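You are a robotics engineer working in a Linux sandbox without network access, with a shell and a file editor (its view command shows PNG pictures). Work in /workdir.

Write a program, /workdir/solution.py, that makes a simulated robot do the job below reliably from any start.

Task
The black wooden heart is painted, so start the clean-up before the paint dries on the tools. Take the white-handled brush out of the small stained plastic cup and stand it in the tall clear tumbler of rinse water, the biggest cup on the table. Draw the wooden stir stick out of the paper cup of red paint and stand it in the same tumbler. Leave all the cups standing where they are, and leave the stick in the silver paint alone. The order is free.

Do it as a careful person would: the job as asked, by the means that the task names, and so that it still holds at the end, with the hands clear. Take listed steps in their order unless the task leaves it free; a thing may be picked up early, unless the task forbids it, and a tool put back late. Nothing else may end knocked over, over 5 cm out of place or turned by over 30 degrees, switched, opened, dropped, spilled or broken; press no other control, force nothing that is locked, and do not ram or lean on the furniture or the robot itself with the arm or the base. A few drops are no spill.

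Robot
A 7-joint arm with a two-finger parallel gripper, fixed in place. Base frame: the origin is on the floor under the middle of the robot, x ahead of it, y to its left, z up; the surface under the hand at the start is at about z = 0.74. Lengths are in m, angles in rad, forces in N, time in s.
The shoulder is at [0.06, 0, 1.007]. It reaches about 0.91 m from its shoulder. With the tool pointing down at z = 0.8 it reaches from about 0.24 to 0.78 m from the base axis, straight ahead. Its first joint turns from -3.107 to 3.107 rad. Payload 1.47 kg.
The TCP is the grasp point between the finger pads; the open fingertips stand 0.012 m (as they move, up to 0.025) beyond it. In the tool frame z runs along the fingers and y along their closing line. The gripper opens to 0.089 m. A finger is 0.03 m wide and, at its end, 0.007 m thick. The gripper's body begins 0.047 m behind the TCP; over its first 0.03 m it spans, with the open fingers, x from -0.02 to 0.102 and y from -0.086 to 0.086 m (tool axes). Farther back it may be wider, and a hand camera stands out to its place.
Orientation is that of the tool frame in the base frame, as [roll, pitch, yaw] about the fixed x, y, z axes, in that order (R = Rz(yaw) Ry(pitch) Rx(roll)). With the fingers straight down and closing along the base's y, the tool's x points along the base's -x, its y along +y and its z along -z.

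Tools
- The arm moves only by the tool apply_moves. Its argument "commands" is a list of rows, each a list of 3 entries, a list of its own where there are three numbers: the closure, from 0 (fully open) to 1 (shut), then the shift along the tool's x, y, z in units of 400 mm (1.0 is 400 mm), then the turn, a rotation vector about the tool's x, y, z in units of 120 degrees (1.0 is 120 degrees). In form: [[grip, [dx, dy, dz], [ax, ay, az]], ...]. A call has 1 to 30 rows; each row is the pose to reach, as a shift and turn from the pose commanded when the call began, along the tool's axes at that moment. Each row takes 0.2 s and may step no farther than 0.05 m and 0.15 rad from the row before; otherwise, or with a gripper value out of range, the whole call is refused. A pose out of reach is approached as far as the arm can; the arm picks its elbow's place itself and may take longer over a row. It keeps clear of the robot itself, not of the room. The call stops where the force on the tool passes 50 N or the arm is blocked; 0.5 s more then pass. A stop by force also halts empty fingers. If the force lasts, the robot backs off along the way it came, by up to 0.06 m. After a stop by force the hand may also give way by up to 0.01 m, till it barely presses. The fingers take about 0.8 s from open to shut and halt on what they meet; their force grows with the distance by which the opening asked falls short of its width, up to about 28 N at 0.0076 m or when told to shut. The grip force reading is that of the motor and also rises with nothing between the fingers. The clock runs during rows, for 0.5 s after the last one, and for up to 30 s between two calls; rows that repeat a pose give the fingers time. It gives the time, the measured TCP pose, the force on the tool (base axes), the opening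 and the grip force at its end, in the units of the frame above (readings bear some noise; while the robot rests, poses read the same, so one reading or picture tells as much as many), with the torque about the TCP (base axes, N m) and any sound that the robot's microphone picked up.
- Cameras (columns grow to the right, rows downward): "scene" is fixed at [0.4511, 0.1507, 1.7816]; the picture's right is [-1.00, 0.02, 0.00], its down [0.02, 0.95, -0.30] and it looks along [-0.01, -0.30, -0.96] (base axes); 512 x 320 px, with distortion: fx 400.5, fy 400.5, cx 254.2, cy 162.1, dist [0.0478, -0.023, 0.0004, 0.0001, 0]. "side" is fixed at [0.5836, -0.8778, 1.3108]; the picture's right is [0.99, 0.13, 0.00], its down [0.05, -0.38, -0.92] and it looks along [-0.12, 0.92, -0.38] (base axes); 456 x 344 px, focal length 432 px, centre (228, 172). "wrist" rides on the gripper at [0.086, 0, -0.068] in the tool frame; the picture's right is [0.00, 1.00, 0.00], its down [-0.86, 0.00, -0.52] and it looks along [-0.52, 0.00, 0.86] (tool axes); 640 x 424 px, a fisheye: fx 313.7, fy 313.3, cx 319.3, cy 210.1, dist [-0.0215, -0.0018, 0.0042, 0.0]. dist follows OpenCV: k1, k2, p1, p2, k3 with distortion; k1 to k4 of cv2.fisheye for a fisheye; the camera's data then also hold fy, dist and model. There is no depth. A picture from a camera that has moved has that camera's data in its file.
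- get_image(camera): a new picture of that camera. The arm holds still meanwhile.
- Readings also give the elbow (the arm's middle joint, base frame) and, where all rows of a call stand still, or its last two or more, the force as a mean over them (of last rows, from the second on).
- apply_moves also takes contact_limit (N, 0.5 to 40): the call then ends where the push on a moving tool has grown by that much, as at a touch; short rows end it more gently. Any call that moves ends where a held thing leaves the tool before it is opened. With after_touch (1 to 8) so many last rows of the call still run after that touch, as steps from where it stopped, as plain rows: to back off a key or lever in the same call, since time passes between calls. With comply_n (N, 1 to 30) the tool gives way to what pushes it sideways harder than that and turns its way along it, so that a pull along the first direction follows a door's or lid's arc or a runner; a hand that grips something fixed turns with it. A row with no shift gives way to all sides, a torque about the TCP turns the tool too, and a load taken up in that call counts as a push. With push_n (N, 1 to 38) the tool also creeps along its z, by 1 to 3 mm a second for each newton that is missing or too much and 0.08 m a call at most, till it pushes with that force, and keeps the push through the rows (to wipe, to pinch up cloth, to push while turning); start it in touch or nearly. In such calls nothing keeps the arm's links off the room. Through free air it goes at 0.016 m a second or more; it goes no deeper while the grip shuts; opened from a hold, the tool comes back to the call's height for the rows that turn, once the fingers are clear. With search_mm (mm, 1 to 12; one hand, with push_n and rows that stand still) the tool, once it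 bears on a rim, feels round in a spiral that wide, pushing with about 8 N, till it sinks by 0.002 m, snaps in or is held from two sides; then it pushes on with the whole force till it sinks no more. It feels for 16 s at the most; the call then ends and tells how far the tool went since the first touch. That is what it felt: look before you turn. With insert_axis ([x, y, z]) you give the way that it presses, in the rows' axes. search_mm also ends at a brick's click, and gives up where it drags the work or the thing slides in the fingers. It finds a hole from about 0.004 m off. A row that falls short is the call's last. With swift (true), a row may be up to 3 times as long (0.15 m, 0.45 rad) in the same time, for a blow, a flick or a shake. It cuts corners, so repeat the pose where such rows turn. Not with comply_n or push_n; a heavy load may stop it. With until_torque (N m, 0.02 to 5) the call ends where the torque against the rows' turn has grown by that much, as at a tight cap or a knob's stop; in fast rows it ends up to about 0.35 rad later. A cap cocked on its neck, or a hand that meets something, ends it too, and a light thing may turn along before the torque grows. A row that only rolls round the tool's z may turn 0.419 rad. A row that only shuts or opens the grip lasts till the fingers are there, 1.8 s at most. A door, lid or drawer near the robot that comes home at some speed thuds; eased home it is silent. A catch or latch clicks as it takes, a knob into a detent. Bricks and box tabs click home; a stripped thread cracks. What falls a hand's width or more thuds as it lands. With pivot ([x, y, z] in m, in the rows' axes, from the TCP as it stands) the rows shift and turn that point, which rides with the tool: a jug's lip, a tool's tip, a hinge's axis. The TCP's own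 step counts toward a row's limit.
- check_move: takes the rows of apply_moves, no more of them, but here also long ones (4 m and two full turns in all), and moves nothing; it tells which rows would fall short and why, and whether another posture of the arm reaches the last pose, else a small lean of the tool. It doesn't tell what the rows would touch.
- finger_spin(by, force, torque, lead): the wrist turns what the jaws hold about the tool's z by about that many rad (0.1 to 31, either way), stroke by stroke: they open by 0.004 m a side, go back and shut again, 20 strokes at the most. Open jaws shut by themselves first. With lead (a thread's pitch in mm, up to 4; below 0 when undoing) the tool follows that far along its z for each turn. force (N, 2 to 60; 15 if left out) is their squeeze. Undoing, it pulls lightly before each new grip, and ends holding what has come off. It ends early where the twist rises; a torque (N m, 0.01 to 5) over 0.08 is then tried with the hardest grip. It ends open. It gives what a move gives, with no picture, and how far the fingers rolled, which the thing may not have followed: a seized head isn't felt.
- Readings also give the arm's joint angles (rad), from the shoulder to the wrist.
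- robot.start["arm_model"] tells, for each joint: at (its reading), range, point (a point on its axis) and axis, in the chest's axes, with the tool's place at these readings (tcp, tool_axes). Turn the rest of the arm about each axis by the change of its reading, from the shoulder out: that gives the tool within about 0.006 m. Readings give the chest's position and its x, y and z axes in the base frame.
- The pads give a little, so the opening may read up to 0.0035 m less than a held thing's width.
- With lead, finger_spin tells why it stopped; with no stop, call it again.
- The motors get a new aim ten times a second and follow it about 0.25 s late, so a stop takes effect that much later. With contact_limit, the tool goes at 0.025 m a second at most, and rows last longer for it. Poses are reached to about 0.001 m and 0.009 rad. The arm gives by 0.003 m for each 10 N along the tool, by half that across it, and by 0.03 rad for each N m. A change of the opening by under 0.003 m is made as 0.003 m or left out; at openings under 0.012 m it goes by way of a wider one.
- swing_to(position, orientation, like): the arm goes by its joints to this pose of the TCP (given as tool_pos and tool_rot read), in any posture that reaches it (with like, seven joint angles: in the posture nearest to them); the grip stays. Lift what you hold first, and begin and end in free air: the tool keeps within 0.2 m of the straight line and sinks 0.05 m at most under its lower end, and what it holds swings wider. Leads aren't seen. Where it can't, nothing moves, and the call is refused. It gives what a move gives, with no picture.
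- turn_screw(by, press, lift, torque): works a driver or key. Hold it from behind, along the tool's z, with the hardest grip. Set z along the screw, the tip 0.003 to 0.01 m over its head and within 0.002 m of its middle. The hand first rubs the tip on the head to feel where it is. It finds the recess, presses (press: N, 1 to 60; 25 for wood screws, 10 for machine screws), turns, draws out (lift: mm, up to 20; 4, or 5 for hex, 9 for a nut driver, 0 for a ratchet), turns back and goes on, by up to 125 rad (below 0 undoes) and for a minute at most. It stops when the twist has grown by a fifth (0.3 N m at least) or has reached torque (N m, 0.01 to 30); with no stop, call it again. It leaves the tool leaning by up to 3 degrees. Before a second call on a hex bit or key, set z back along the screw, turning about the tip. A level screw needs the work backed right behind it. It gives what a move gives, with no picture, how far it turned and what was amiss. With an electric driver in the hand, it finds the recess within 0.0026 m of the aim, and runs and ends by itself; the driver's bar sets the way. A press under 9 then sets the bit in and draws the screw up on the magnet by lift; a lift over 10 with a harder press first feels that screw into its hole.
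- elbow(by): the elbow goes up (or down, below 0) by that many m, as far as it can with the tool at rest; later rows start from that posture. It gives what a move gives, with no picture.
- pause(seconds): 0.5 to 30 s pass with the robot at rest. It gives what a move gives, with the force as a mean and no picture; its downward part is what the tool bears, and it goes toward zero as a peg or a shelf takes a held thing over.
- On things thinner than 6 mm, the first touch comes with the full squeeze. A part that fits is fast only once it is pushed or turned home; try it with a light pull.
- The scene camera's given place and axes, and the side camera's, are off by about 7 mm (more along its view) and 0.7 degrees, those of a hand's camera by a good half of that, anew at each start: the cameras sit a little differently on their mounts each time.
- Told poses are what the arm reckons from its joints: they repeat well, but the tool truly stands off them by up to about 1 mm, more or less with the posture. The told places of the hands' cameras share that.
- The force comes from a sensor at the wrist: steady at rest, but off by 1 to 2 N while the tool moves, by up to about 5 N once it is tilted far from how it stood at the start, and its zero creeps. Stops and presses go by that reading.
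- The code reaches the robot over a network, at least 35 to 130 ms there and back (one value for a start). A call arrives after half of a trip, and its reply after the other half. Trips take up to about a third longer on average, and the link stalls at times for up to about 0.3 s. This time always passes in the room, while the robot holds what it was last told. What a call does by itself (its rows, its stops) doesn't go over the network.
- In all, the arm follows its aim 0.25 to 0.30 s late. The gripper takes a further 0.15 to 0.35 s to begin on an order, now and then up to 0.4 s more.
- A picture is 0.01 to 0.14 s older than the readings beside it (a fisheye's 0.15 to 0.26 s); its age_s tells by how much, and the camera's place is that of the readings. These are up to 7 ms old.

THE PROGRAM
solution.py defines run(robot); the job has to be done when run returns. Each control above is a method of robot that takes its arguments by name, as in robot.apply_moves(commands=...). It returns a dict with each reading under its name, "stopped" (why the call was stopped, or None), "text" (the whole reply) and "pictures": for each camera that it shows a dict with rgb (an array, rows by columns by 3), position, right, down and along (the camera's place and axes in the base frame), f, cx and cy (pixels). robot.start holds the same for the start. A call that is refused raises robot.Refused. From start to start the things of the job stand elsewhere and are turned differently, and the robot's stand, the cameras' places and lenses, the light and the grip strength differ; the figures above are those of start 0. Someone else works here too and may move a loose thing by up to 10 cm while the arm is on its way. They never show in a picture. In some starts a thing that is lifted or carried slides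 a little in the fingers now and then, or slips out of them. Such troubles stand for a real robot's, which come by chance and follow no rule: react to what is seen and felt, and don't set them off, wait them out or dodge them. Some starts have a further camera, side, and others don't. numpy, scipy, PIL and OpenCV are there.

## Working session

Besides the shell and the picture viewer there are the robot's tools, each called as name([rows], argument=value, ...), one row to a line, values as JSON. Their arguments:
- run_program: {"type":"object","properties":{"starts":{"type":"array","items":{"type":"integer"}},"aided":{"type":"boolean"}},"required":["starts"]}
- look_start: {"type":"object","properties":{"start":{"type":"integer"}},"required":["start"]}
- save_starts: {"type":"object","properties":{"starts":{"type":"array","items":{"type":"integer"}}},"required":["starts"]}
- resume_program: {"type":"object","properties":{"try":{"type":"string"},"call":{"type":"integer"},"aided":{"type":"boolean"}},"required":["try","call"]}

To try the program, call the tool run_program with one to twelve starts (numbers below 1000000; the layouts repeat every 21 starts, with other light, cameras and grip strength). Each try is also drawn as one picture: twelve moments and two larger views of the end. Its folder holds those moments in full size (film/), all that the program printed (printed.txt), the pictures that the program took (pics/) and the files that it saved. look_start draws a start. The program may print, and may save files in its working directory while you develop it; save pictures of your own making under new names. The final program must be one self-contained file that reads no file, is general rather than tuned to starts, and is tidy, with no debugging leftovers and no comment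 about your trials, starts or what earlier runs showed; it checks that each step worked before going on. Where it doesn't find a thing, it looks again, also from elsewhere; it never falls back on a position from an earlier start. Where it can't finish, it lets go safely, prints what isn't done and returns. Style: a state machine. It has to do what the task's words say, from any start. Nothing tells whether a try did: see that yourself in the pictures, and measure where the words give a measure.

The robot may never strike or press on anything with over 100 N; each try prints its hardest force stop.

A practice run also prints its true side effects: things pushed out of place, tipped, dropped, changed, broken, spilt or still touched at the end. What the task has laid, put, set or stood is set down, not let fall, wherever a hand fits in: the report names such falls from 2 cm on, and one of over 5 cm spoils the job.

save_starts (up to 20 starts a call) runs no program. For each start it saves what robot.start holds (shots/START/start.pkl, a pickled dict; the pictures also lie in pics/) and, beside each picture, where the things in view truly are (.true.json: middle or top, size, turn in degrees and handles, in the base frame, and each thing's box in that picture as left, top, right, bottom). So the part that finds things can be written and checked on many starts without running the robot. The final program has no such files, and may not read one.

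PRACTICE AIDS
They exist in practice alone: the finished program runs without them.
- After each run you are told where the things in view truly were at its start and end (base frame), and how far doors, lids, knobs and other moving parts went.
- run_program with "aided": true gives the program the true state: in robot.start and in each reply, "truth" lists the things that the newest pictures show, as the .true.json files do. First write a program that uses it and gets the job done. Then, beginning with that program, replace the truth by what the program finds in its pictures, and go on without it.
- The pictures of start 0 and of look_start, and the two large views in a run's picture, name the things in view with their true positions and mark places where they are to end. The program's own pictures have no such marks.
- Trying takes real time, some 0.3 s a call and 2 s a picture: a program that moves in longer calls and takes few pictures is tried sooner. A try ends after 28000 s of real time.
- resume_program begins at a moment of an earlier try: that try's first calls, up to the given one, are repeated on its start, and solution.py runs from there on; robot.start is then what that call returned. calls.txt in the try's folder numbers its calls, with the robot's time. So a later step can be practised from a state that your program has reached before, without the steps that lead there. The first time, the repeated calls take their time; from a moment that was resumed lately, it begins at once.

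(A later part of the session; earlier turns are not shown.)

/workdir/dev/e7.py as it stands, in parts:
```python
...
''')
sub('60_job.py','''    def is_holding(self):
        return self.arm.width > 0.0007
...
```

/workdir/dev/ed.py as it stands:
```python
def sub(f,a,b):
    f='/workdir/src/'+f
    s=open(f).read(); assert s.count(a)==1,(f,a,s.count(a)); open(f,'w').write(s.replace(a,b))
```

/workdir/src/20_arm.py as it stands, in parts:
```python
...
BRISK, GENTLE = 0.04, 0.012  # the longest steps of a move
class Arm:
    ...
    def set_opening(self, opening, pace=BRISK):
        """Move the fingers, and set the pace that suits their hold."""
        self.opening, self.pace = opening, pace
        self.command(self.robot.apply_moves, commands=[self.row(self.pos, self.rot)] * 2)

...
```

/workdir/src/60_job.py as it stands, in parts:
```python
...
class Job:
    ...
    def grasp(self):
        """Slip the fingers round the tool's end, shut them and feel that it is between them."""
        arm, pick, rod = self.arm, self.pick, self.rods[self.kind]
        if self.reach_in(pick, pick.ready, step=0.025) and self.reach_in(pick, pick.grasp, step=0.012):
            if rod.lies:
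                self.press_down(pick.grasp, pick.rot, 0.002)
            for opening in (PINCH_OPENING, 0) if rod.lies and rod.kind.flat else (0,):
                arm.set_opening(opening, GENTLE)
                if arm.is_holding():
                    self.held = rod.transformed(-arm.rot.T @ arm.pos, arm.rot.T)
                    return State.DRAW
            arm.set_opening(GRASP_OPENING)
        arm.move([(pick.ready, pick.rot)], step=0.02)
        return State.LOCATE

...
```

```bash
cd /workdir && cat src/40_find.py
```

```text
# ----- Finding the tools, the tumbler and what is in the way -----

@dataclass(frozen=True)
class Kind:
    """A tool: a pale shaft from its top on, then a mark (paint or neck). Lengths count from the top."""
    name: str
    length: float
    width: float
    shaft: float
    mark: tuple
    grip: float
    flat: bool
    maps: str
    shaded: float  # how much a shaft that looks darker than the table counts
    faintest: float  # the least evidence that counts inside the tumbler, where little else looks like the tool


STICK = Kind("stir stick", length=0.114, width=0.010, shaft=0.059, mark=(0.064, 0.090), grip=0.012, flat=True,
             maps="stick_maps", shaded=0.0, faintest=0.05)
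BRUSH = Kind("brush", length=0.160, width=0.008, shaft=0.091, mark=(0.095, 0.114), grip=0.022, flat=False,
             maps="brush_maps", shaded=0.8, faintest=0.13)
RIM_RADIUS, RIM_HEIGHT, BOTTOM_RADIUS, BOTTOM_HEIGHT = 0.043, 0.110, 0.033, 0.004
WATER_RADIUS, WATER_HEIGHTS = 0.038, (0.026, 0.036, 0.046)
TALLEST = 0.19
SURE, LIKELY, POSSIBLE = 0.45, 0.36, 0.24  # scores of a tool in pictures
WORKSPACE = (0.1, 1.0, -0.85, 0.85)


@dataclass
class Rod:
    """Where a tool is: its top end and the direction from its foot to its top."""
    kind: Kind
    top: np.ndarray
    axis: np.ndarray
    score: float = 0.0

    def point(self, from_top):
        return self.top - np.multiply.outer(from_top, self.axis)

    foot = property(lambda self: self.point(self.kind.length))
    middle = property(lambda self: self.point(self.kind.length / 2))
    lies = property(lambda self: self.top[2] < TABLE + 0.025)

    def line(self):
        return self.point(np.linspace(0, self.kind.length, 25))

    def transformed(self, pos, rot=np.eye(3)):
        return Rod(self.kind, pos + rot @ self.top, rot @ self.axis, self.score)

    def stands_in(self, tumbler):
        offset = self.foot - tumbler
        return np.hypot(*offset[:2]) < RIM_RADIUS + 0.005 and offset[2] < 0.03 and self.axis[2] > 0.6


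def best_first(rods):
    return sorted(rods, key=lambda rod: -rod.score)


def soft(value, scale):
    value = np.maximum(value, 0)
    return value / (value + scale)


def rod_evidence(kind, view, tops, axes):
    """For many guesses of a tool: how well its shaft, mark and end show in a view, and how much is in view."""
    along = np.r_[np.linspace(0.003, kind.shaft - 0.003, 12), np.linspace(*kind.mark, 4), -0.003, -0.007]
    across = np.array([-0.75, -0.25, 0, 0.25, 0.75]) * kind.width
    spine = tops[:, None] - along[:, None] * axes[:, None]
    sideways = np.cross(axes, unit(tops - view.eye))
    values = view.sample(getattr(view, kind.maps), spine[:, :, None] + across[:, None] * unit(sideways)[:, None, None])
    level, looks, mark, seen = np.moveaxis(values, -1, 0)
    seen = seen.min(2) * ramp(np.linalg.norm(sideways, axis=1, keepdims=True), 0.08, 0.25)
    inner = np.float32([0, 0.15, 0.7, 0.15, 0])
    contrast = (level @ inner)[..., None] - level[..., ::4]
    bright, dark = (np.sqrt(soft(side, 0.08).prod(2)) for side in (contrast, -contrast - 0.01))
    ridge = np.maximum(bright, kind.shaded * dark) * (looks @ inner) * seen
    shaft = ridge[:, :12].sum(1) / np.maximum(seen[:, :12].sum(1), 6)
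    marked = ((mark @ inner) * (1 - kind.shaded * (1 - ramp(dark, 0.2, 0.7))) * seen)[:, 12:16].mean(1)
    return shaft, marked, ridge[:, 16:].mean(1), seen[:, :12].mean(1)


def rod_score(kind, views, tops, axes, mark_weight=0.85):
    """Agreement of the three best views with each guess, from 0 to about 0.8; it takes two to score fully."""
    evidence = np.stack([rod_evidence(kind, view, tops, axes) for view in views], 1)
    best = np.argsort(-evidence[0] * (0.25 + evidence[1]) - 1e-3 * evidence[3], axis=0)[:3]
    shaft, marked, beyond, seen = np.take_along_axis(evidence, best[None], 1)
    weight = seen / np.maximum(seen.sum(0), 1.9)
    shaft, beyond = (shaft * weight).sum(0), (beyond * weight).sum(0)
    marked = np.sort(marked, axis=0)[-2:].mean(0)
    lowest = np.minimum(tops[:, 2], tops[:, 2] - kind.length * axes[:, 2]) - TABLE
    unsupported = np.abs(lowest - np.clip(lowest, -0.008, 0.065))
    return (shaft - 0.25 * beyond) * (1 - mark_weight * (1 - marked)) - 20 * unsupported


def refine_rod(rod, views):
    """Improve a guess by a random search that narrows round by round and heeds the mark more and more."""
    random = np.random.default_rng(0)
    half = rod.kind.shaft / 2
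    middle, axis = rod.point(half), rod.axis
    for spread, mark_weight in zip(np.geomspace(0.0035, 0.0004, 10), np.linspace(0.3, 1.2, 10).clip(0, 0.85)):
        middles = middle + spread * (random.normal(size=(160, 3)) + 2 * random.normal(size=(160, 1)) * axis)
        axes = unit(axis + 0.7 * spread / half * random.normal(size=(160, 3)))
        middles[0], axes[0] = middle, axis
        scores = rod_score(rod.kind, views, middles + half * axes, axes, mark_weight)
        best = np.argsort(-scores)[:4]
        middle, axis = middles[best].mean(0), unit(axes[best].mean(0))
    return Rod(rod.kind, middle + half * axis, axis, scores[best].mean())


def refine_best(guesses, views):
    """The best few of many guesses, improved, best first."""
    for keep in (25, 8):
        guesses = [refine_rod(guess, views) for guess in best_first(guesses)[:keep]]
    return best_first(guesses)


def lattice(area, step, heights):
    """Points over an area (x from, to, y from, to), indexed by x, y and height."""
    ticks = np.arange(area[0], area[1], step), np.arange(area[2], area[3], step), np.atleast_1d(heights)
    return np.stack(np.meshgrid(*map(np.float32, ticks), indexing="ij", copy=False), -1)


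def around(point, reach):
    return point[0] - reach, point[0] + reach, point[1] - reach, point[1] + reach


def joint_map(kind, view):
    """How much each pixel looks like the place where a tool's shaft meets its mark."""
    level, looks, mark, seen = cv2.split(getattr(view, kind.maps))
    bright, dark = (cv2.morphologyEx(level, way, disc(15)) for way in (cv2.MORPH_TOPHAT, cv2.MORPH_BLACKHAT))
    ridge = cv2.blur(soft(np.maximum(bright, 0.5 * kind.shaded * dark) - 0.02, 0.1) * looks * seen, (3, 3))
    joint = np.zeros_like(ridge)
    for way in heading(np.arange(32) * np.pi / 16)[:, :2]:
        shaft = sum(np.roll(ridge, np.round(pixels * way).astype(int), (0, 1)) for pixels in range(3, 28, 4)) / 7
        marked = sum(np.roll(mark, np.round(pixels * way).astype(int), (0, 1)) for pixels in (-2, -5)) / 2
        joint = np.maximum(joint, shaft * shaft * marked)
    return np.dstack([cv2.GaussianBlur(np.sqrt(joint), (0, 0), 1.2) * seen, seen])


def emptiness(views, points):
    """1 for the points through which some picture shows the bare table."""
    return np.max([view.sample(view.bare, points) for view in views], 0)


def find_rods(kind, views, area, earlier=()):
    """Likely places of a tool in an area, best first: lines through points where the views show its mark begin.

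    With earlier pictures, only points on the table that were empty in them count.
    """
    points = lattice(area, 0.003, np.arange(TABLE - 0.003, TABLE + (0.012 if earlier else 0.09), 0.003))
    joints = [joint_map(kind, view) for view in views]

    def agreement(slab):
        votes, count = np.moveaxis(sum(view.sample(joint, slab) for view, joint in zip(views, joints)), -1, 0)
        return votes / np.maximum(count, 2) * (emptiness(earlier, slab) if earlier else 1)

    volume = np.array([agreement(slab) for slab in points])
    seeds = np.argwhere((volume == ndimage.maximum_filter(volume, 5)) & (volume > 0.1))
    seeds = seeds[np.argsort(-volume[tuple(seeds.T)])[:50]]
    rise = np.linspace(0, 1, 900) ** 1.2
    axes = heading(2.39996 * np.arange(len(rise))) * np.sqrt(1 - rise ** 2)[:, None] + np.outer(rise, UP)
    guesses = []
    for point in points[tuple(seeds.T)]:
        tops = point + (kind.shaft + 0.002) * axes
        scores = rod_score(kind, views, tops, axes, mark_weight=0.3)
        for _ in range(2):
            k = scores.argmax()
            guesses.append(Rod(kind, tops[k], axes[k], scores[k]))
            scores[axes @ axes[k] > 0.9] = -1
    return refine_best(guesses, views)


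def shafts_and_marks(rod, views):
    return np.hstack([rod_evidence(rod.kind, view, rod.top[None], rod.axis[None])[:2] for view in views])


def find_rod(kind, views, area, least, guess=None, doubted=(), earlier=()):
    """The tool in an area, or None. It takes the least score, the shaft in two views and the mark in one.

    A tool that has fallen scores higher where the earlier pictures showed the table empty, and lower elsewhere.
    """
    rods = find_rods(kind, views, area) + ([refine_rod(guess, views)] if guess else [])
    if earlier:
        rods = [replace(rod, score=rod.score - 0.15 + 0.35 * ramp(emptiness(earlier, rod.line()).mean(), 0.4, 0.9))
                for rod in rods + find_rods(kind, views, area, earlier)]
    for rod in best_first(rods):
        shafts, marks = shafts_and_marks(rod, views)
        fresh = all(np.linalg.norm(rod.middle - other.middle) > 0.03 for other in doubted if other.kind is kind)
        if rod.score > least and np.sum(shafts > 0.2) > 1 and marks.max() > 0.5 and (fresh or rod.score > SURE):
            return rod
    return None


def find_standing(kind, views, tumbler):
    """The tool as it stands in the tumbler, or None; the search begins with lines from the bottom to the rim."""
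    feet = lattice(around(tumbler, BOTTOM_RADIUS), 0.004, TABLE + BOTTOM_HEIGHT).reshape(-1, 3)
    feet = feet[np.linalg.norm(feet - tumbler, axis=1) < BOTTOM_RADIUS][:, None]
    axes = unit(tumbler + RIM_HEIGHT * UP + (RIM_RADIUS - 0.002) * heading(np.arange(60) * np.pi / 30) - feet)
    tops, axes = (feet + kind.length * axes).reshape(-1, 3), axes.reshape(-1, 3)
    scores = rod_score(kind, views, tops, axes, mark_weight=0.6)
    for rod in refine_best([Rod(kind, *guess) for guess in zip(tops, axes, scores)], views):
        if rod.stands_in(tumbler) and rod.score * shafts_and_marks(rod, views)[1].mean() > kind.faintest:
            return rod
    return None


def find_shift(rod, view):
    """The level shift of a tool that fits one picture best, and how well it fits."""
    shifts = lattice(around((0, 0), 0.024), 0.001, 0).reshape(-1, 3)
    axes = np.tile(rod.axis, (len(shifts), 1))
    scores = 1.9 * rod_score(rod.kind, [view], rod.top + shifts, axes, mark_weight=0.3)
    best = np.argmax(scores - 3 * np.linalg.norm(shifts, axis=1))
    return shifts[best], scores[best]


def circle_votes(view, area, step, height, radius, water):
    """For each centre in an area: how much of a level circle round it lies on an edge, and is in view.

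    The edge of the water is darker inside and has grey within it; the rim's may be of either kind.
    """
    maps = np.dstack([*view.colours, view.seen])
    light, warm, yellow, seen = np.moveaxis(view.sample(maps, lattice(area, step, TABLE + height)[:, :, 0]), -1, 0)
    seen = cv2.erode(np.ascontiguousarray(seen), disc(3))
    dx, dy = np.gradient(ndimage.gaussian_filter(light, 0.0008 / step), step)
    size = int(radius / step) + 5
    x, y = np.mgrid[-size:size + 1, -size:size + 1] * step
    distance, angle = np.hypot(x, y), np.arctan2(y, x)
    ring = np.exp(-0.5 * ((distance - radius) / (0.0008 + 0.3 * step)) ** 2)
    ring /= ring.sum()

    def total(image, kernel):
        return cv2.filter2D((image * seen).astype(np.float32), -1, kernel, borderType=cv2.BORDER_CONSTANT)

    if water:
        strength = np.sqrt(dx * dx + dy * dy + 12 ** 2)
        votes = total(dx / strength, ring * np.cos(angle)) + total(dy / strength, ring * np.sin(angle))
        grey = (np.hypot(warm, yellow) < 0.25) & (light > -1.1)
        inside = (distance < radius) / np.sum(distance < radius)
        votes *= ramp(total(grey, inside) / (total(1, inside) + 1e-3), 0.5, 0.75)
    else:
        strength = dx * dx + dy * dy + 7 ** 2
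        votes = (total((dx * dx - dy * dy) / strength, ring * np.cos(2 * angle))
                 + total(2 * dx * dy / strength, ring * np.sin(2 * angle)))
    return np.array([votes, total(1, ring)])


def tumbler_scores(views, area, step):
    """For each place in an area: how well the views show the tumbler's rim and water there, up to about 0.8."""
    def agreement(*circle):
        votes, count = sum(circle_votes(view, area, step, *circle) for view in views)
        return np.maximum(votes, 0) / np.maximum(count, 0.55 * min(len(views), 3))

    water = np.max([agreement(height, WATER_RADIUS, True) for height in WATER_HEIGHTS], 0)
    return np.sqrt(agreement(RIM_HEIGHT, RIM_RADIUS, False) * cv2.dilate(water, disc(1 + 2 * round(0.004 / step))))


def find_tumblers(views, area):
    """Likely places of the tumbler's foot in a wide area, best first, with their scores."""
    places, scores = lattice(area, 0.002, TABLE)[:, :, 0], tumbler_scores(views, area, 0.002)
    peaks = scores == ndimage.maximum_filter(scores, 40)
    return sorted(zip(places[peaks].astype(float), scores[peaks]), key=lambda found: -found[1])[:3]


def follow_tumbler(views, tumbler):
    """The best place of the tumbler's foot near its known one, which is favoured, and the score there."""
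    area = around(tumbler, 0.17)
    places, scores = lattice(area, 0.001, TABLE).reshape(-1, 3), tumbler_scores(views, area, 0.001).ravel()
    favoured = scores * np.where(np.linalg.norm(places - tumbler, axis=1) < 0.009, 1.3, 1)
    best = favoured.argmax()
    return places[best].astype(float), scores[best]


class Clutter:
    """How likely each place round a point is taken by something, or lies under something.

    A place is free if any picture shows the bare table through it or nothing joins it to the table, and likely
    free if its colour differs from picture to picture.
    """
    STEP = 0.006

    def __init__(self, views, centre):
        self.cells = lattice(around(centre, 0.3), self.STEP, np.arange(TABLE + 0.008, TABLE + TALLEST, self.STEP))
        hidden = sum(view.sample(view.bare, self.cells) for view in views) < 0.99
        labels = ndimage.label(hidden, np.ones((3, 3, 3)))[0]
        hidden &= np.isin(labels, labels[:, :, 0])
        values = np.array([view.sample(np.dstack([*view.colours, view.seen]), self.cells[hidden]) for view in views])
        colours, seen = values[..., :3] * (0.6, 1, 1), values[..., 3:]
        weights = seen / (seen.sum(0) + 1e-3)
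        spread = (np.abs(colours - (colours * weights).sum(0)) * weights).sum(0).max(1)
        self.risk = np.zeros(hidden.shape)
        self.risk[hidden] = 1 - 0.92 * ramp(spread, 0.08, 0.22)
        self.risk = np.maximum.accumulate(self.risk[:, :, ::-1], axis=2)[:, :, ::-1]

    def near(self, points, radius):
        return np.any([np.linalg.norm(self.cells[:, :, 0, :2] - p[:2], axis=-1) < radius for p in points], axis=0)

    def clear(self, points, radius, above):
        self.risk[self.near(points, radius)] *= self.cells[0, 0, :, 2] < above

    def fill(self, points, radius, below):
        self.risk[self.near(points, radius)] = self.cells[0, 0, :, 2] < below

    def crowding(self, points):
        """The risk of each row of points, summed."""
        risk, corner = ndimage.gaussian_filter(self.risk, 1.7), self.cells[0, 0, 0]
        return np.array([ndimage.map_coordinates(risk, (row - corner).T / self.STEP, order=1).sum() for row in points])
```

```bash
cd /workdir && cat src/50_plan.py; cat dev/build.py dev/shim.py dev/slip4.py dev/s.sh; diff dev/src_v4/20_arm.py src/20_arm.py
```

```text
# ----- Planning looks, picks and placings -----

GRASP_OPENING, RELEASE_OPENING = 0.036, 0.022
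PINCH_OPENING = STICK.width - 0.002  # the full squeeze would drive a thin edge out from the fingertips' corners
SIGHT = 0.38  # what is looked at lies this far off the fingers' direction, in the clear part of the picture
FIRM_SLANT = 45  # degrees; a flat tool pinched off the table much more steeply tends to roll out of the fingers
TRAVEL_HEIGHT = TABLE + TALLEST + 0.08


@dataclass
class Way:
    """Places of the hand, all with one rotation."""
    rot: np.ndarray

    def shifted(self, shift):
        return replace(self, **{name: pos + shift for name, pos in vars(self).items() if name != "rot"})


@dataclass
class Pick(Way):
    """The way to take a tool, in the order in which its places are passed."""
    hover: np.ndarray
    ready: np.ndarray
    grasp: np.ndarray
    drawn: np.ndarray
    lifted: np.ndarray


@dataclass
class Drag(Way):
    """The way to draw a lying tool over the table under an edge of the shut fingertips."""
    hover: np.ndarray
    touch: np.ndarray
    end: np.ndarray


@dataclass
class Place(Way):
    """The way to stand a held tool in the tumbler."""
    hover: np.ndarray
    entry: np.ndarray
    down: np.ndarray


def at_height(pos, height):
    return np.array([pos[0], pos[1], height])


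def carry_height(kind):
    return TABLE + TALLEST + 0.02 + kind.length - kind.grip


def euler_grid(order, *degrees):
    """All combinations of the angles, as rotation matrices and as rows of radians."""
    angles = np.radians(np.stack(np.meshgrid(*degrees, indexing="ij"), -1).reshape(-1, len(degrees)))
    return Rotation.from_euler(order, angles).as_matrix(), angles


def placed(points, positions, rots):
    return np.float32(positions)[:, None] + np.float32(points) @ np.float32(rots).transpose(0, 2, 1)


def strain(kin, positions, rots):
    """Cost of poses for the arm: a tilted hand, a low camera, and the wrist very near or very far."""
    span = np.linalg.norm(positions - WRIST_LENGTH * rots[:, :, 2] - kin.points[0], axis=1)
    tilt = np.arccos(np.clip(-rots[:, 2, 2], -1, 1))
    stretched, folded = ramp(span, 0.695, 0.74), ramp(-span, -0.3, -0.21)
    return (tilt / 0.8) ** 2 - 0.5 * rots[:, 2, 0] + 3 * stretched ** 2 + 3 * folded ** 2


def reachable(kin, positions, rot):
    """Whether the arm can pass through the places in one upright posture."""
    q = kin.posture(positions[0], rot)
    for pos in positions[1:]:
        q = None if q is None else kin.solve(pos, rot, q)
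    return q is not None


def glance_pose(pos, rot, target):
    """The pose with the hand tipped at the wrist, as little as need be, for a clear view of the target."""
    wrist = pos - WRIST_LENGTH * rot[:, 2]
    for _ in range(4):
        x, y, z = rot.T @ (target - pos) - CAMERA_IN_TOOL
        pitch, roll = np.arctan2(-x, z) - SIGHT, np.arctan2(-y, z)
        rot = rot @ turn((roll - np.clip(roll, -0.3, 0.3), np.clip(pitch, -0.12, 0.12) - pitch, 0), 0.6)
        pos = at_height(wrist + WRIST_LENGTH * rot[:, 2], pos[2])
    return pos, rot


def look_options(eye, target, kin):
    """Tool poses that put the camera at the eye, or as near as the arm allows, aimed at the target; best first."""
    outward, distance = unit(eye * (1, 1, 0)), np.hypot(*eye[:2])
    for radius in np.linspace(max(distance, 0.3), np.clip(distance, 0.42, 0.72), 6):
        place = radius * outward + eye[2] * UP
        rots, angles = euler_grid("ZY", np.arange(-120, 121, 30), np.degrees(SIGHT))
        rots = frame(target - place, outward) @ rots
        positions = place - rots @ CAMERA_IN_TOOL
        for k in np.argsort(strain(kin, positions, rots) + 0.3 * angles[:, 0] ** 2)[:4]:
            yield positions[k], rots[k]


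def wall_gap(points, tumbler):
    """How far points that come straight down stay from the tumbler's wall; below 0 never."""
    radius = np.hypot(points[..., 0] - float(tumbler[0]), points[..., 1] - float(tumbler[1]))
    height = points[..., 2] - TABLE
    inner = BOTTOM_RADIUS + (RIM_RADIUS - BOTTOM_RADIUS) * ramp(height, 0, RIM_HEIGHT)
    return np.hypot(np.maximum(np.maximum(inner - radius, radius - RIM_RADIUS), 0), np.maximum(height - RIM_HEIGHT, 0))


def pick_options(rod, tumbler, blocked, clutter, kin):
    """Ways to take a tool by its clean end, clear of the tumbler and unlike the blocked ways, best first.

    The fingers close across the tool, slanted against it and spun round it. A flat tool is taken by its edges;
    off the table, only the fingertips' corners get hold of them. The camera should see the tool from the side on
    the way in, and not come to hang beside it.
    """
    spins, most_slant = ((0, 180), 70) if rod.kind.flat else (np.arange(0, 360, 15), 90)
    rots, angles = euler_grid("ZYZ", spins, 180 + np.arange(0, most_slant + 1, 5), (0, 180))
    rots, slant = frame(rod.axis, UP) @ rots, angles[:, 1] - np.pi
    grip, draw = rod.point(0.024 if rod.lies else rod.kind.grip), 0.075 * unit(UP + rod.axis * rod.axis[2])
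    tips = box_points(hand_boxes(rod.kind.width)[:6:5], 1)
    grasps = grip + np.outer(np.maximum(TABLE + 0.003 - grip[2] - (rots[:, 2] @ tips.T).min(1), 0), UP)
    readies = grasps - 0.05 * rots[:, :, 2]
    hand = box_points(hand_boxes(GRASP_OPENING), 0.012)
    points = np.hstack([placed(hand, grasps, rots), placed(hand, readies, rots)])
    end_on = ramp(unit(readies + rots @ CAMERA_IN_TOOL - rod.top) @ rod.axis, 0.8, 0.9)
    camera_low = ramp(-rots[:, :, 0] @ rod.axis, 0.6, 0.9)
    cost = strain(kin, grasps + draw, rots) + (slant / 0.55) ** 2 + 3 * end_on + 2 * camera_low
    cost += 0.1 * clutter.crowding(points)
    usable = (rots[:, 2, 2] < -0.4) & (points[..., 2].min(1) > TABLE) & (wall_gap(points, tumbler).min(1) > 0.007)
    for way in blocked:
        usable &= (angle_between(rots, way.rot) > 0.2) | (np.linalg.norm(grasps - way.grasp, axis=1) > 0.02)
    for k in sorted(np.flatnonzero(usable), key=cost.__getitem__)[:150]:
        rot, ready, grasp = rots[k], readies[k], grasps[k]
        lifted = at_height(grasp + draw, carry_height(rod.kind)) - 0.06 * unit(grasp * (1, 1, 0))
        pick = Pick(rot, at_height(ready, TRAVEL_HEIGHT), ready, grasp, grasp + draw, lifted)
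        if reachable(kin, [pick.hover, ready, grasp, pick.drawn, lifted], rot):
            yield pick


def roomy_shifts(rod, tumbler, views, clutter, kin):
    """Level shifts that bring a lying tool over bare table to where a low, firm pick has room, best first."""
    shifts = lattice(around((0, 0), 0.15), 0.025, 0).reshape(-1, 3)
    rots = np.tile(frame(rod.axis, UP) @ euler_grid("YZ", 180 + FIRM_SLANT, 180)[0], (len(shifts), 1, 1))
    grasps = at_height(rod.point(0.024), TABLE + 0.03) + shifts
    hand = placed(box_points(hand_boxes(GRASP_OPENING), 0.012), grasps, rots)
    swept = np.stack([rod.line() + part * shifts[:, None] for part in np.linspace(0.2, 1, 9)], 1)
    bare, distance = emptiness(views, swept).mean(2), np.linalg.norm(shifts, axis=1)
    cost = 0.1 * clutter.crowding(hand) + strain(kin, grasps, rots) + 10 * distance + 10 * (1 - bare.mean(1))
    usable = (wall_gap(hand, tumbler).min(1) > 0.02) & (wall_gap(swept, tumbler).min((1, 2)) > 0) & (bare[:, -1] > 0.9)
    return shifts[sorted(np.flatnonzero(usable), key=cost.__getitem__)]


def drag_options(rod, shifts, tumbler, clutter, kin):
    """Ways to draw a flat, lying tool by one of the shifts, with the hand leaning away from what is near."""
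    rots, _ = euler_grid("ZYZ", np.arange(0, 360, 20), (145, 160), (0, 90, 180, 270))
    lowest_edges = (0, 0, fingertip_reach(0)) - (0.015, 0.007, 0) * np.sign(rots[:, 2].round(3))
    edges = np.einsum("nij,nj->ni", rots, lowest_edges)
    touches = np.vstack([at_height(rod.point(along), TABLE) - edges for along in (0.01, 0.03, 0.05)])
    rots = np.tile(rots, (3, 1, 1))
    hand = placed(box_points(hand_boxes(0), 0.012), touches, rots)
    for shift in shifts[:8]:
        cost, usable = strain(kin, touches, rots), hand[..., 2].min(1) > TABLE - 0.002
        for part in np.linspace(0, shift, 5):
            cost += 0.04 * clutter.crowding(hand + part)
            usable &= wall_gap(hand + part, tumbler).min(1) > 0.004
        for k in sorted(np.flatnonzero(usable), key=cost.__getitem__)[:10]:
            drag = Drag(rots[k], at_height(touches[k], TRAVEL_HEIGHT), touches[k], touches[k] + shift)
            if reachable(kin, [drag.hover, drag.touch, drag.end], drag.rot):
                yield drag


def fit_cost(hand, lines, width, tumbler, taken):
    """Cost of rows of the hand's and the held tool's points, by the room from the wall and from taken points."""
    hand_gap, rod_gap = wall_gap(hand, tumbler).min(1), wall_gap(lines, tumbler).min(1) - width / 2
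    cost = 3 * ramp(-hand_gap, -0.016, 0) ** 2 + 3 * ramp(-rod_gap, -0.018, 0) ** 2
    for point in taken:
        nearest = np.linalg.norm(lines[..., :2] - point[:2], axis=-1).min(1)
        cost += 12 / len(taken) * ramp(-nearest, -0.02, -0.005)
    return np.where((hand_gap < 0.006) | (rod_gap < 0.003), np.inf, cost)


def place_options(held, tumbler, taken, clutter, kin, rot_now):
    """Ways to stand a held tool (given in the tool frame) in the tumbler beside the taken points, best first.

    The tool goes down to the bottom; only where the hand doesn't fit in does it stop a little short.
    """
    leans, angles = euler_grid("ZYZ", np.arange(0, 360, 30), (6, 14, 22, 30), np.arange(0, 360, 30))
    rots = leans @ frame(held.axis, np.array([0.0, 1.0, 0.0])).T
    bottoms = tumbler + BOTTOM_HEIGHT * UP - 0.045 * leans[:, :, 2] * (1, 1, 0) - rots @ held.foot
    hand = box_points(hand_boxes(RELEASE_OPENING), 0.012)
    points, lines = placed(hand, bottoms, rots), placed(held.line(), bottoms, rots)
    effort = np.maximum(strain(kin, bottoms, rots), strain(kin, bottoms + TALLEST * UP, rots))
    effort += (angles[:, 1] / 0.55) ** 2 + 0.15 * (3 - (rots * rot_now).sum((1, 2))) + 0.03 * clutter.crowding(points)
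    lowest, front = points[..., 2].min(1), points[:, hand[:, 2] > -0.101]
    ring = heading(np.arange(12) * np.pi / 6)
    offsets = np.vstack([np.zeros(3), 0.008 * ring[::2], 0.016 * ring])
    for short in (0, 0.008, 0.016, 0.03):
        shifts = offsets + short * UP
        costs = effort + [fit_cost(front + shift, lines + shift, held.kind.width, tumbler, taken) for shift in shifts]
        usable = np.flatnonzero(np.isfinite(costs.min(0)) & (lowest + short > TABLE + 0.01))
        for k in sorted(usable, key=costs.min(0).__getitem__)[:80]:
            rot, down = rots[k], bottoms[k] + shifts[costs[:, k].argmin()]
            hover = at_height(down, carry_height(held.kind))
            if reachable(kin, [hover, down], rot):
                entry = down + (RIM_HEIGHT + 0.015 - short) * UP
                yield Place(rot, hover, entry, down if short else down - 0.008 * UP)
import glob,sys
src='\n\n'.join(open(f).read() for f in sorted(glob.glob('/workdir/src/*.py')))
src=src.replace('"""\n\n\nfrom coll','"""\nfrom coll')
for extra in sys.argv[1:]: src+='\n\n'+open('/workdir/dev/%s.py'%extra).read()
open('/workdir/solution.py','w').write(src); compile(src,'s','exec')
import pickle, builtins, time, traceback
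np.set_printoptions(suppress=True,precision=4,linewidth=200)
def dbg(*a):
    with open('dbg.txt','a') as f: builtins.print(*a,file=f)
NAMES={STICK:'red stir stick',BRUSH:'art brush'}
class Spy:
    def __init__(s,r): s.r=r; s.start=r.start; s.Refused=r.Refused; s.T={}; s.last=r.start; s.upd(r.start); s.n=0
    def upd(s,rep):
        tr=rep.get('truth')
        if tr is None: return []
        tr=tr['things'] if isinstance(tr,dict) else tr
        s.T.update({t['name']:t for t in tr}); return tr
    def __getattr__(s,n):
        f=getattr(s.r,n)
        def g(**k):
            s.n+=1
            try: rep=f(**k)
            except s.Refused as e: dbg('    REFUSED',n,str(e)[:200]); raise
            if n=='check_move':
                if 'would fall short' in rep: dbg('    check:',rep['text'][:300])
            elif n=='get_image': s.now=s.upd(rep)
            else:
                s.last=rep
                dbg('    #%d'%s.n,n[:5],rep['time_s'],rep['tool_pos'],np.round(rep['joint angles'],1).tolist(),rep['grip_width'],rep['ft_force'],(rep['stopped'] or '')[:110],rep.get('sound',''))
            return rep
        return g
def tpose(t,kind):
    az=np.radians(t['yaw']-90); k=np.radians(t['tilt']); u=np.array([np.cos(az)*np.sin(k),np.sin(az)*np.sin(k),np.cos(k)])
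    return np.array(t['centre']),u
def run(robot):
    spy=Spy(robot); LOG=[]; G=globals()
    class J(Job):
        def look(s):
            v=Job.look(s); p=dict(v.picture); p.update(truth=spy.now,tool=(v.pos,v.rot),grip=v.opening,tag=s.tag,kind=s.todo[0].name,shift=s.mount_shift,tumbler=s.tumbler,
                 held=None if not s.held else (s.held.top,s.held.axis),rod=None if not s.rods.get(s.kind) else (s.rods[s.kind].top,s.rods[s.kind].axis)); LOG.append(p)
            if s.held:
                t=[t for t in spy.now if t['name']==NAMES[s.kind]]
                if t: dbg('   inhand middle true',v.rot.T@(t[0]['centre']-v.pos),'est',s.held.middle)
            return v
    for st in State:
        if st is State.FINISHED: continue
        def mk(n):
            def f(s):
                s.tag=n; dbg('==',n,s.todo[0].name if s.todo else '',spy.last['time_s'])
                if 'HOOK' in G:
                    r=HOOK(s,n,spy)
                    if r: return r
                r=getattr(Job,n)(s)
                if n=='approach' and s.pick: dbg('   pick z',s.pick.rot[:,2],'x',s.pick.rot[:,0],'slant',np.degrees(np.arccos(-s.pick.rot[:,2]@s.rods[s.kind].axis)).round() if s.todo and s.rods.get(s.kind) else '')
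                if n=='carry' and s.place and s.held: dbg('   place z',s.place.rot[:,2],'x',s.place.rot[:,0],'axis',s.place.rot@s.held.axis,'foot',s.place.down+s.place.rot@s.held.foot-s.tumbler)
                return r
            return f
        setattr(J,st.name.lower(),mk(st.name.lower()))
    def wrap(name,show):
        f=G[name]
        def g(*a,**k):
            t0=time.time(); r=f(*a,**k); dbg('  ',name,'%.1fs'%(time.time()-t0),show(r,*a)); return r
        G[name]=g
    def err(r):
        t=spy.T.get(NAMES[r.kind]); return '%.2f mid %s ax %s'%(r.score,r.middle.round(3),r.axis.round(2))+(' err %s'%(r.middle-t['centre']) if t else '')
    wrap('find_rods',lambda r,*a:[round(float(x.score),2) for x in r[:4]])
    wrap('find_rod',lambda r,*a:(a[0].name,err(r) if r else None))
    wrap('follow_tumbler',lambda r,*a:('%.2f'%r[1],((r[0]-a[1])[:2]*1000).round(),'err',(r[0][:2]-spy.T['rinse cup']['centre'][:2]).round(3)*1000 if 'rinse cup' in spy.T else ''))
    wrap('find_standing',lambda r,*a:(a[0].name,err(r) if r else None))
    wrap('find_shift',lambda r,*a:r)
    wrap('find_mount_shift',lambda r,*a:r)
    wrap('find_tumblers',lambda r,*a:([round(float(x[1]),2) for x in r],r[0][0],r[0][0][:2]-spy.T['rinse cup']['centre'][:2] if 'rinse cup' in spy.T else ''))
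    try: J(spy).run()
    except Exception: dbg(traceback.format_exc()); print('CRASH')
    pickle.dump(LOG,open('log.pkl','wb'))
DONE=set()
def HOOK(s,n,spy):
    a=s.arm; seed=int(spy.start['pictures']['wrist']['rgb'].astype(int).sum())%100003
    rng=np.random.default_rng(seed); kind=STICK; f=rng.choice([0.25,0.4,0.55,0.7])
    if n=='carry' and s.kind is kind and not DONE:
        DONE.add(1); dbg('HOOK slip',kind.name,f)
        p=at_height(a.pos+(s.tumbler-a.pos)*f,a.pos[2])
        a.move([(p,a.rot)]); a.set_opening(0.025); a.set_opening(0)
        t=spy.get_image(camera='scene'); dbg(spy.T[NAMES[kind]],s.tumbler)
    if n=='locate' and s.kind is BRUSH: s.todo.clear(); return State.CHOOSE
#!/bin/bash
# summary of dbg logs
for d in "$@"; do echo "--- $d"; grep -v "^    #[0-9]* \(swing\|apply\).*\]  *$" /workdir/runs/$d/dbg.txt | grep -v "find_rods\|mount" | sed 's/np.float64//g; s/array//g; s/dtype=float32//; s/stopped in row/STOP/; s/the force on the tool changed by as much as was asked.*/touch/; s/  */ /g' | cut -c1-${W:-170}; done
2a3,5
> BRISK, GENTLE = 0.04, 0.012  # the longest steps of a move
> 
> 
10c13,14
<         self.closure = 1 - self.width / OPEN_WIDTH
---
>         self.opening = min(self.width, OPEN_WIDTH)  # as last asked
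>         self.pace = BRISK
20c24
<         return [float(np.clip(self.closure, 0, 1)), shift.tolist(), spin.tolist()]
---
>         return [1 - self.opening / OPEN_WIDTH, shift.tolist(), spin.tolist()]
33c37
<     def move(self, poses, step=0.04, **options):
---
>     def move(self, poses, step=BRISK, **options):
35c39
<         path = between((self.pos, self.rot), poses, step, 0.12)
---
>         path = between((self.pos, self.rot), poses, min(step, self.pace), 3 * self.pace)
67,68c71,73
<     def set_opening(self, width):
<         self.closure = 1 - width / OPEN_WIDTH
---
>     def set_opening(self, opening, pace=BRISK):
>         """Move the fingers, and set the pace that suits their hold."""
>         self.opening, self.pace = opening, pace
69a75,77
> 
>     def is_holding(self):
>         return self.width > self.opening + 0.0007
```

```bash
cd /workdir/dev && python3 - <<'E'
from ed import sub
sub('20_arm.py','''BRISK, GENTLE = 0.04, 0.012  # the longest steps of a move


''','')
sub('20_arm.py','''        self.pace = BRISK
''','')
sub('20_arm.py','step=BRISK','step=0.04')
sub('20_arm.py','min(step, self.pace), 3 * self.pace)','step, 0.12)')
sub('20_arm.py','''    def set_opening(self, opening, pace=BRISK):
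        """Move the fingers, and set the pace that suits their hold."""
        self.opening, self.pace = opening, pace
''','''    def set_opening(self, opening):
        self.opening = opening
''')
sub('60_job.py','arm.set_opening(opening, GENTLE)','arm.set_opening(opening)')
E
cd .. && grep -n "GENTLE\|BRISK\|pace" src/*.py; head -12 src/20_arm.py; diff dev/src_v4/60_job.py src/60_job.py; W=190 dev/s.sh 048_start170 | tail -80
```

```text
src/10_geom.py:4:water, each tool as a line in space on which the pictures agree. A state machine (Job) then takes the tools in
src/30_view.py:28:        ticks = [np.linspace(a, b, 2 + int((b - a) / spacing)) for a, b in zip(box[::2], box[1::2])]
src/40_find.py:45:        return self.point(np.linspace(0, self.kind.length, 25))
src/40_find.py:66:    along = np.r_[np.linspace(0.003, kind.shaft - 0.003, 12), np.linspace(*kind.mark, 4), -0.003, -0.007]
src/40_find.py:100:    for spread, mark_weight in zip(np.geomspace(0.0035, 0.0004, 10), np.linspace(0.3, 1.2, 10).clip(0, 0.85)):
src/40_find.py:160:    rise = np.linspace(0, 1, 900) ** 1.2
src/50_plan.py:93:    for radius in np.linspace(max(distance, 0.3), np.clip(distance, 0.42, 0.72), 6):
src/50_plan.py:147:    swept = np.stack([rod.line() + part * shifts[:, None] for part in np.linspace(0.2, 1, 9)], 1)
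src/50_plan.py:164:        for part in np.linspace(0, shift, 5):
# ----- Moving the arm -----

class Arm:
    """Moves of the tool in the base frame, each checked against the readings."""

    def __init__(self, robot):
        self.robot = robot
        self.reading = robot.start
        self.kin = Kinematics(robot.start)
        self.opening = min(self.width, OPEN_WIDTH)  # as last asked

    pos = property(lambda self: np.array(self.reading["tool_pos"], float))
7a8
>     DRAG = auto()
23c24
< LIMITS = {State.SURVEY: 5, State.LOCATE: 8, State.GRASP: 5, State.CARRY: 14}
---
> LIMITS = {State.SURVEY: 5, State.LOCATE: 12, State.GRASP: 5, State.CARRY: 14}
100,103c101,105
<         clutter = Clutter(self.views, rod.top)
<         clutter.clear(rod.line(), 0.012 + 0.025 * rod.axis[2], min(rod.top[2] - 0.04, TABLE + 0.065))
<         clutter.fill([self.tumbler], RIM_RADIUS + 0.01, TABLE + RIM_HEIGHT + 0.01)
<         for pick in islice(pick_options(rod, self.tumbler, self.blocked, clutter, arm.kin), 5):
---
>         picks = list(islice(pick_options(rod, self.tumbler, self.blocked, self.clutter_round(rod), arm.kin), 5))
>         firm = picks and -picks[0].rot[:, 2] @ rod.axis > np.cos(np.radians(FIRM_SLANT + 12))
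>         if rod.lies and rod.kind.flat and not firm and self.visits[State.DRAG] < 2:
>             return State.DRAG
>         for pick in picks:
119a122,138
>     def drag(self):
>         """Draw a fallen, flat tool under the shut fingertips to where there is room to take it."""
>         arm, rod = self.arm, self.rods[self.kind]
>         clutter = self.clutter_round(rod)
>         shifts = roomy_shifts(rod, self.tumbler, self.earlier.get(self.kind, []) + self.views, clutter, arm.kin)
>         for drag in islice(drag_options(rod, shifts, self.tumbler, clutter, arm.kin), 5):
>             if np.linalg.norm(drag.end - drag.touch) < 0.02:
>                 break
>             if self.travel(drag.hover, drag.rot) and arm.can_move([(drag.touch, drag.rot), (drag.end, drag.rot)]):
>                 arm.set_opening(0)
>                 if arm.move([(drag.touch + 0.012 * UP, drag.rot)], step=0.005, contact_limit=3):
>                     self.press_down(drag.touch, drag.rot, 0.003)
>                     arm.move([(at_height(drag.end, arm.pos[2]), drag.rot)], step=0.008)
>                     self.rods[self.kind] = rod.transformed((arm.pos - drag.touch) * (1, 1, 0))
>                 return State.LOCATE
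>         return State.APPROACH
> 
122c141
<         arm, pick = self.arm, self.pick
---
>         arm, pick, rod = self.arm, self.pick, self.rods[self.kind]
124,129c143,149
<             if self.rods[self.kind].lies:
<                 arm.move([(pick.grasp - 0.01 * UP, pick.rot)], step=0.001, contact_limit=2.5)
<             arm.set_opening(0)
<             if self.is_holding():
<                 self.held = self.rods[self.kind].transformed(-arm.rot.T @ arm.pos, arm.rot.T)
<                 return State.DRAW
---
>             if rod.lies:
>                 self.press_down(pick.grasp, pick.rot, 0.002)
>             for opening in (PINCH_OPENING, 0) if rod.lies and rod.kind.flat else (0,):
>                 arm.set_opening(opening)
>                 if arm.is_holding():
>                     self.held = rod.transformed(-arm.rot.T @ arm.pos, arm.rot.T)
>                     return State.DRAW
140c160
<         return State.CARRY if self.is_holding() else self.lost()
---
>         return State.CARRY if arm.is_holding() else self.lost()
153c173
<             if not arrived and self.is_holding():
---
>             if not arrived and arm.is_holding():
155c175
<             if not self.is_holding():
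---
>             if not arm.is_holding():
168c188
<             return State.CARRY if self.is_holding() else self.lost()
---
>             return State.CARRY if arm.is_holding() else self.lost()
175c195
<         if not self.is_holding():
---
>         if not arm.is_holding():
221c241
<         self.held = None
---
>         self.held, self.visits[State.DRAG] = None, 0
240,242d259
<     def is_holding(self):
<         return self.arm.width > 0.0007
< 
260a278,290
> 
>     def press_down(self, pos, rot, give):
>         """Feel for the table just under a place and bear on it lightly, by the arm's give."""
>         arm = self.arm
>         arm.move([(pos - 0.01 * UP, rot)], step=0.001, contact_limit=2.5)
>         arm.move([(arm.pos - give * UP, rot)], step=0.001)
> 
>     def clutter_round(self, rod):
>         """What is in the way round a tool, apart from the tool itself."""
>         clutter = Clutter(self.views, rod.top)
>         clutter.clear(rod.line(), 0.012 + 0.025 * rod.axis[2], min(rod.top[2] - 0.04, TABLE + 0.065))
>         clutter.fill([self.tumbler], RIM_RADIUS + 0.01, TABLE + RIM_HEIGHT + 0.01)
>         return clutter
 pick z [ 0.2138 0.3944 -0.8938] x [0.4259 0.7857 0.4486] slant 10.0
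== grasp stir stick 37.0
== draw stir stick 41.2
== carry stir stick 47.4
 #24 apply 51.5 [0.4514, -0.1631, 1.053] [-0.6, -0.2, 0.0, 2.1, 0.3, 1.3, -1.3] 0.0072 [-0.4, 0.1, 0.0] STOP 14: the held thing left the tool; the commanded pose is now the measured one 
== confirm stir stick 51.5
 follow_tumbler 0.6s ('0.73', ([-3., 2.]), 'err', ([1., 1.]))
 find_standing 2.9s ('stir stick', None)
== survey stir stick 60.0
 find_rod 9.1s ('stir stick', '0.75 mid [ 0.414 -0.176 0.739] ax [-0.88 -0.47 -0.04] err [ 0.0047 0.0003 -0.0022]')
 find_rod 6.2s ('brush', '0.60 mid [ 0.874 -0.065 0.813] ax [-0.03 0.45 0.89] err [ 0.0015 0.0024 -0.0005]')
 find_tumblers 2.0s ([0.65, 0.25, 0.23], ([ 0.298, -0.14 , 0.74 ]), ([ 0.004, -0.001]))
== locate stir stick 72.3
 find_rod 2.5s ('stir stick', '0.84 mid [ 0.412 -0.174 0.739] ax [-0.88 -0.47 -0.02] err [ 0.0029 0.0018 -0.0025]')
== approach stir stick 93.5
 pick z [ 0.2138 0.3944 -0.8938] x [0.4259 0.7857 0.4486] slant 69.0
== drag stir stick 93.5
 #49 apply 117.1 [0.401, -0.1815, 0.7703] [-0.3, 0.2, -0.0, 2.4, -0.5, 0.8, 2.5] 0.0088 [0.1, 0.3, -0.2] STOP 13: touch
== locate stir stick 123.0
 find_rod 2.8s ('stir stick', '0.39 mid [ 0.508 -0.163 0.744] ax [-0.88 -0.47 0.04] err [ 0.0083 0.0063 -0.0014]')
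== locate stir stick 132.2
 find_rod 2.7s ('stir stick', '0.45 mid [ 0.507 -0.163 0.745] ax [-0.88 -0.47 0.08] err [0.0066 0.0058 0.0004]')
== approach stir stick 138.3
 pick z [ 0.2138 0.3944 -0.8938] x [0.4259 0.7857 0.4486] slant 64.0
== drag stir stick 138.3
 #67 apply 160.0 [0.466, -0.1796, 0.7784] [-0.4, 0.3, -0.1, 2.2, 0.5, 0.8, -2.3] 0.0072 [-0.4, 0.7, 1.0] STOP 5: touch
== locate stir stick 163.6
 find_rod 3.2s ('stir stick', '0.42 mid [ 0.537 -0.141 0.743] ax [-0.86 -0.51 0.01] err [ 0.0041 0.0042 -0.0022]')
== approach stir stick 172.6
 find_shift 0.1s (([0.008, 0.004, 0. ], ), (0.3802547011305286))
 pick z [ 0.4226 0.2511 -0.8708] x [-0.7486 -0.4449 -0.4916] slant 60.0
== grasp stir stick 189.9
 #84 apply 195.9 [0.5095, -0.159, 0.7687] [-0.5, 0.3, 0.1, 2.3, 1.2, 0.4, 1.1] 0.036 [-0.7, 0.5, 0.6] STOP 6: touch
== locate stir stick 202.9
 find_rod 2.4s ('stir stick', '0.41 mid [ 0.539 -0.139 0.743] ax [-0.86 -0.51 0.03] err [ 0.006 0.0058 -0.0018]')
== approach stir stick 212.0
 find_shift 0.1s (([0.002, 0. , 0. ], ), (0.36577945867847544))
 pick z [ 0.4085 0.2444 -0.8794] x [-0.7546 -0.4516 -0.476 ] slant 60.0
== grasp stir stick 228.7
 #104 apply 234.0 [0.5117, -0.1569, 0.7687] [-0.5, 0.3, 0.1, 2.3, 1.1, 0.4, 1.1] 0.0364 [-0.2, 0.4, 1.0] STOP 5: touch
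== locate stir stick 241.4
 find_rod 2.3s ('stir stick', '0.46 mid [ 0.54 -0.139 0.742] ax [-0.86 -0.5 0.06] err [ 0.0067 0.0058 -0.003 ]')
== approach stir stick 250.4
 find_shift 0.1s (([0.006, 0.003, 0. ], ), (0.34964625306487046))
 pick z [ 0.3897 0.227 -0.8925] x [-0.7712 -0.4493 -0.451 ] slant 60.0
== grasp stir stick 267.2
 #124 apply 272.6 [0.5114, -0.1561, 0.7688] [-0.5, 0.3, 0.1, 2.3, 1.1, 0.4, 1.2] 0.0356 [-0.8, 0.2, 0.8] STOP 7: touch
== locate stir stick 280.5
 find_rod 2.7s ('stir stick', '0.47 mid [ 0.539 -0.139 0.743] ax [-0.87 -0.48 0.04] err [ 0.0065 0.005 -0.0023]')
== approach stir stick 289.5
 find_shift 0.0s (([0.003, 0.001, 0. ], ), (0.38945022673656204))
 pick z [ 0.4059 0.2249 -0.8858] x [-0.7748 -0.4294 -0.464 ] slant 60.0
== grasp stir stick 306.6
 #144 apply 312.1 [0.51, -0.1556, 0.7688] [-0.5, 0.3, 0.1, 2.4, 1.2, 0.4, 1.2] 0.0356 [0.0, 0.3, 0.4] STOP 5: touch
== locate stir stick 319.4
 find_rod 2.7s ('stir stick', '0.45 mid [ 0.538 -0.139 0.742] ax [-0.87 -0.48 0.05] err [ 0.0063 0.0047 -0.0032]')
== approach stir stick 328.3
 find_shift 0.0s (([0.011, 0.006, 0. ], ), (0.40070592731064825))
 pick z [ 0.3964 0.2193 -0.8915] x [-0.7801 -0.4316 -0.453 ] slant 60.0
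== choose brush 345.6
== locate brush 345.6
 find_rod 2.2s ('brush', '0.66 mid [ 0.873 -0.069 0.817] ax [-0.01 0.47 0.88] err [ 0.0014 -0.0016 0.0031]')
== approach brush 353.5
 find_shift 0.1s (([-0.006, 0.003, 0. ], ), (0.7861551920603249))
 pick z [ 0.4992 -0.1268 -0.8572] x [-0.6975 -0.6457 -0.3107] slant 35.0
== grasp brush 364.4
== locate brush 371.4
 find_rod 2.5s ('brush', '0.74 mid [ 0.875 -0.067 0.811] ax [-0.01 0.49 0.87] err [ 0.0025 -0.0001 -0.003 ]')
== approach brush 379.1
 find_shift 0.1s (([-0.002, 0.001, 0. ], ), (0.8570454865694045))
 pick z [ 0.4994 -0.1445 -0.8543] x [-0.6979 -0.6513 -0.2978] slant 35.0
== grasp brush 390.0
== draw brush 394.2
== carry brush 399.6
 inhand middle true [ 0.1988 -0.5585 0.2057] est [ 0.0325 -0.0002 0.0475]
 follow_tumbler 0.1s ('0.76', ([-2., 2.]), 'err', ([2., 1.]))
 place z [-0.2888 0.4085 -0.8659] x [ 0.4081 -0.7656 -0.4973] axis [0. 0.1045 0.9945] foot [-0.004 -0.0116 -0.004 ]
== lower brush 411.2
SHUTTLE brush 19 0:8.8/[199, 208] 3:8.8/[198, 206] 7:8.8/[200, 208] 10:8.8/[195, 208] 13:8.8/[201, 208] 16:8.8/[200, 203] 19:8.8/[199, 207]
== choose 686.7
```

```bash
cd /workdir && ls runs | tail -40 | tr '\n' ' '; cat dev/pinch3.py; cat dev/shuttle.py; grep -h "PINCH\|pinch" runs/046_*/dbg.txt | head -30 | cut -c1-260
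```

```text
036_start168 036_start170 037_start151 037_start170 038_start154 039_start154 040_start154 041_start152 041_start153 041_start154 041_start155 041_start156 041_start157 041_start158 041_start160 042_start151 042_start170 043_start156 044_start152 044_start156 044_start159 044_start161 044_start162 044_start163 044_start164 044_start165 044_start166 044_start167 045_start156 046_start156 047_start151 047_start156 047_start162 047_start163 047_start170 048_start151 048_start156 048_start162 048_start163 048_start170 import builtins
def run(robot):
    arm=Arm(robot); out=open('dbg.txt','w')
    def say(*a): builtins.print(*a,file=out,flush=True)
    def truth():
        for cam in ('wrist','scene'):
            tr=robot.get_image(camera=cam)['truth']; tr=tr['things'] if isinstance(tr,dict) else tr
            t=[t for t in tr if t['name']=='red stir stick']
            if t: break
        if not t: return None
        t=t[0]; az=np.radians(t['yaw']-90)
        return np.array(t['centre']),np.array([np.cos(az),np.sin(az),0]),t
    rng=np.random.default_rng(1)
    HOME=np.array([0.36,-0.40,0]); U0=np.array([-0.6,-0.8,0])
    for n,(slant,press,width,at) in enumerate(TRIALS):
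        found=truth()
        if not found: say('lost'); return
        c,u,t=found
        if u@U0<0: u=-u
        if u@U0<0.5: say('turned'); 
        def rot_for(u):
            s=np.radians(slant); z=-(u*np.cos(s)+UP*np.sin(s)); y=unit(np.cross(UP,u)); y=y*np.sign(y@arm.rot[:,1]); return frame(z,np.cross(y,z))
        rot=rot_for(turn(UP,rng.normal()*0.025)@u)
        grip=c+u*(0.057-at)+rot[:,1]*rng.uniform(-0.002,0.002)
        tips=box_points(hand_boxes(0.01)[:6:5],1); g=at_height(grip,TABLE+0.003-(tips@rot[2]).min())
        arm.set_opening(0.03)
        if not (arm.move([(g+0.02*UP,rot)],step=0.03) and arm.move([(g,rot)],step=0.01)): say('blocked'); return
        arm.move([(g-0.01*UP,rot)],step=0.001,contact_limit=2.5)
        if press: arm.move([(arm.pos-press*UP,rot)],step=0.001)
        arm.set_opening(width); p=arm.pos.copy()
        r=arm.reading; line=[slant,press,width,at,t['yaw'],'z',r['tool_pos'][2],'w',r['grip_width'],'gf',r['gripper_force'],'F',r['ft_force'][2],'|']
        held=lambda: arm.width>0.0007 and arm.reading['gripper_force']>4
        h=at_height(HOME,p[2]); r0=rot_for(U0); X=np.array([0.04,0,0])
        def rest(): arm.command(robot.pause,seconds=6)
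        phases=[('lift',lambda:arm.move([(p+0.012*UP,rot)],step=0.003)),('home',lambda:arm.move([(h+0.012*UP,r0)],step=0.004)),
                ('slowup',lambda:arm.move([(h+0.075*UP,r0)],step=0.004)),
                ('slowx',lambda:arm.move([(h+0.075*UP+X,r0),(h+0.075*UP-X,r0),(h+0.03*UP,r0)],step=0.006)),
                ('medz',lambda:arm.move([(h+0.075*UP,r0),(h+0.015*UP,r0)]*3,step=0.012)),
                ('fastx',lambda:arm.move([(h+0.015*UP+X,r0),(h+0.015*UP-X,r0)]*7,step=0.04))]
        for name,f in phases:
            f()
            if not held(): line+=['LOST in',name,arm.width,arm.reading['gripper_force']]; break
        else: line.append('held'); arm.move([(h+0.002*UP,r0)],step=0.005)
        say(*line)
        arm.set_opening(0.03); arm.move([(arm.pos+0.05*UP,arm.rot)],step=0.03)
TRIALS=[(45,0.002,0.009,.024),(68,0.002,0.008,.024),(68,0.002,0.009,.024),(45,0.002,0.0094,.024)]*8
VARIANT=0.008
_so=Arm.set_opening
def so(s,o,pace=BRISK): _so(s,VARIANT if o==0 else o,pace)
Arm.set_opening=so
def HOOK(s,n,spy):
    a=s.arm
    if n=='lower':
        p1,r1=a.pos,a.rot; p0,r0=s.pick.lifted,s.pick.rot; log=[]
        for k in range(20):
            a.pace=GENTLE if k<8 else 0.022 if k<14 else BRISK
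            for p,r in ((p0,r0),(p1,r1)):
                a.move([(p,r)])
                if not a.is_holding(): break
            if not a.is_holding(): log.append('OUT'); break
            if k in (0,3,7,10,13,16,19):
                spy.get_image(camera='wrist'); t=[t for t in spy.now if t['name']==NAMES[s.kind]]
                log.append('%d:%.1f/%s'%(k,a.width*1000,np.round(1000*a.rot.T@(t[0]['centre']-a.pos)).astype(int).tolist()[::2] if t else '?'))
        dbg('SHUTTLE',s.kind.name,k,*log); s.todo.clear(); return State.CHOOSE
```

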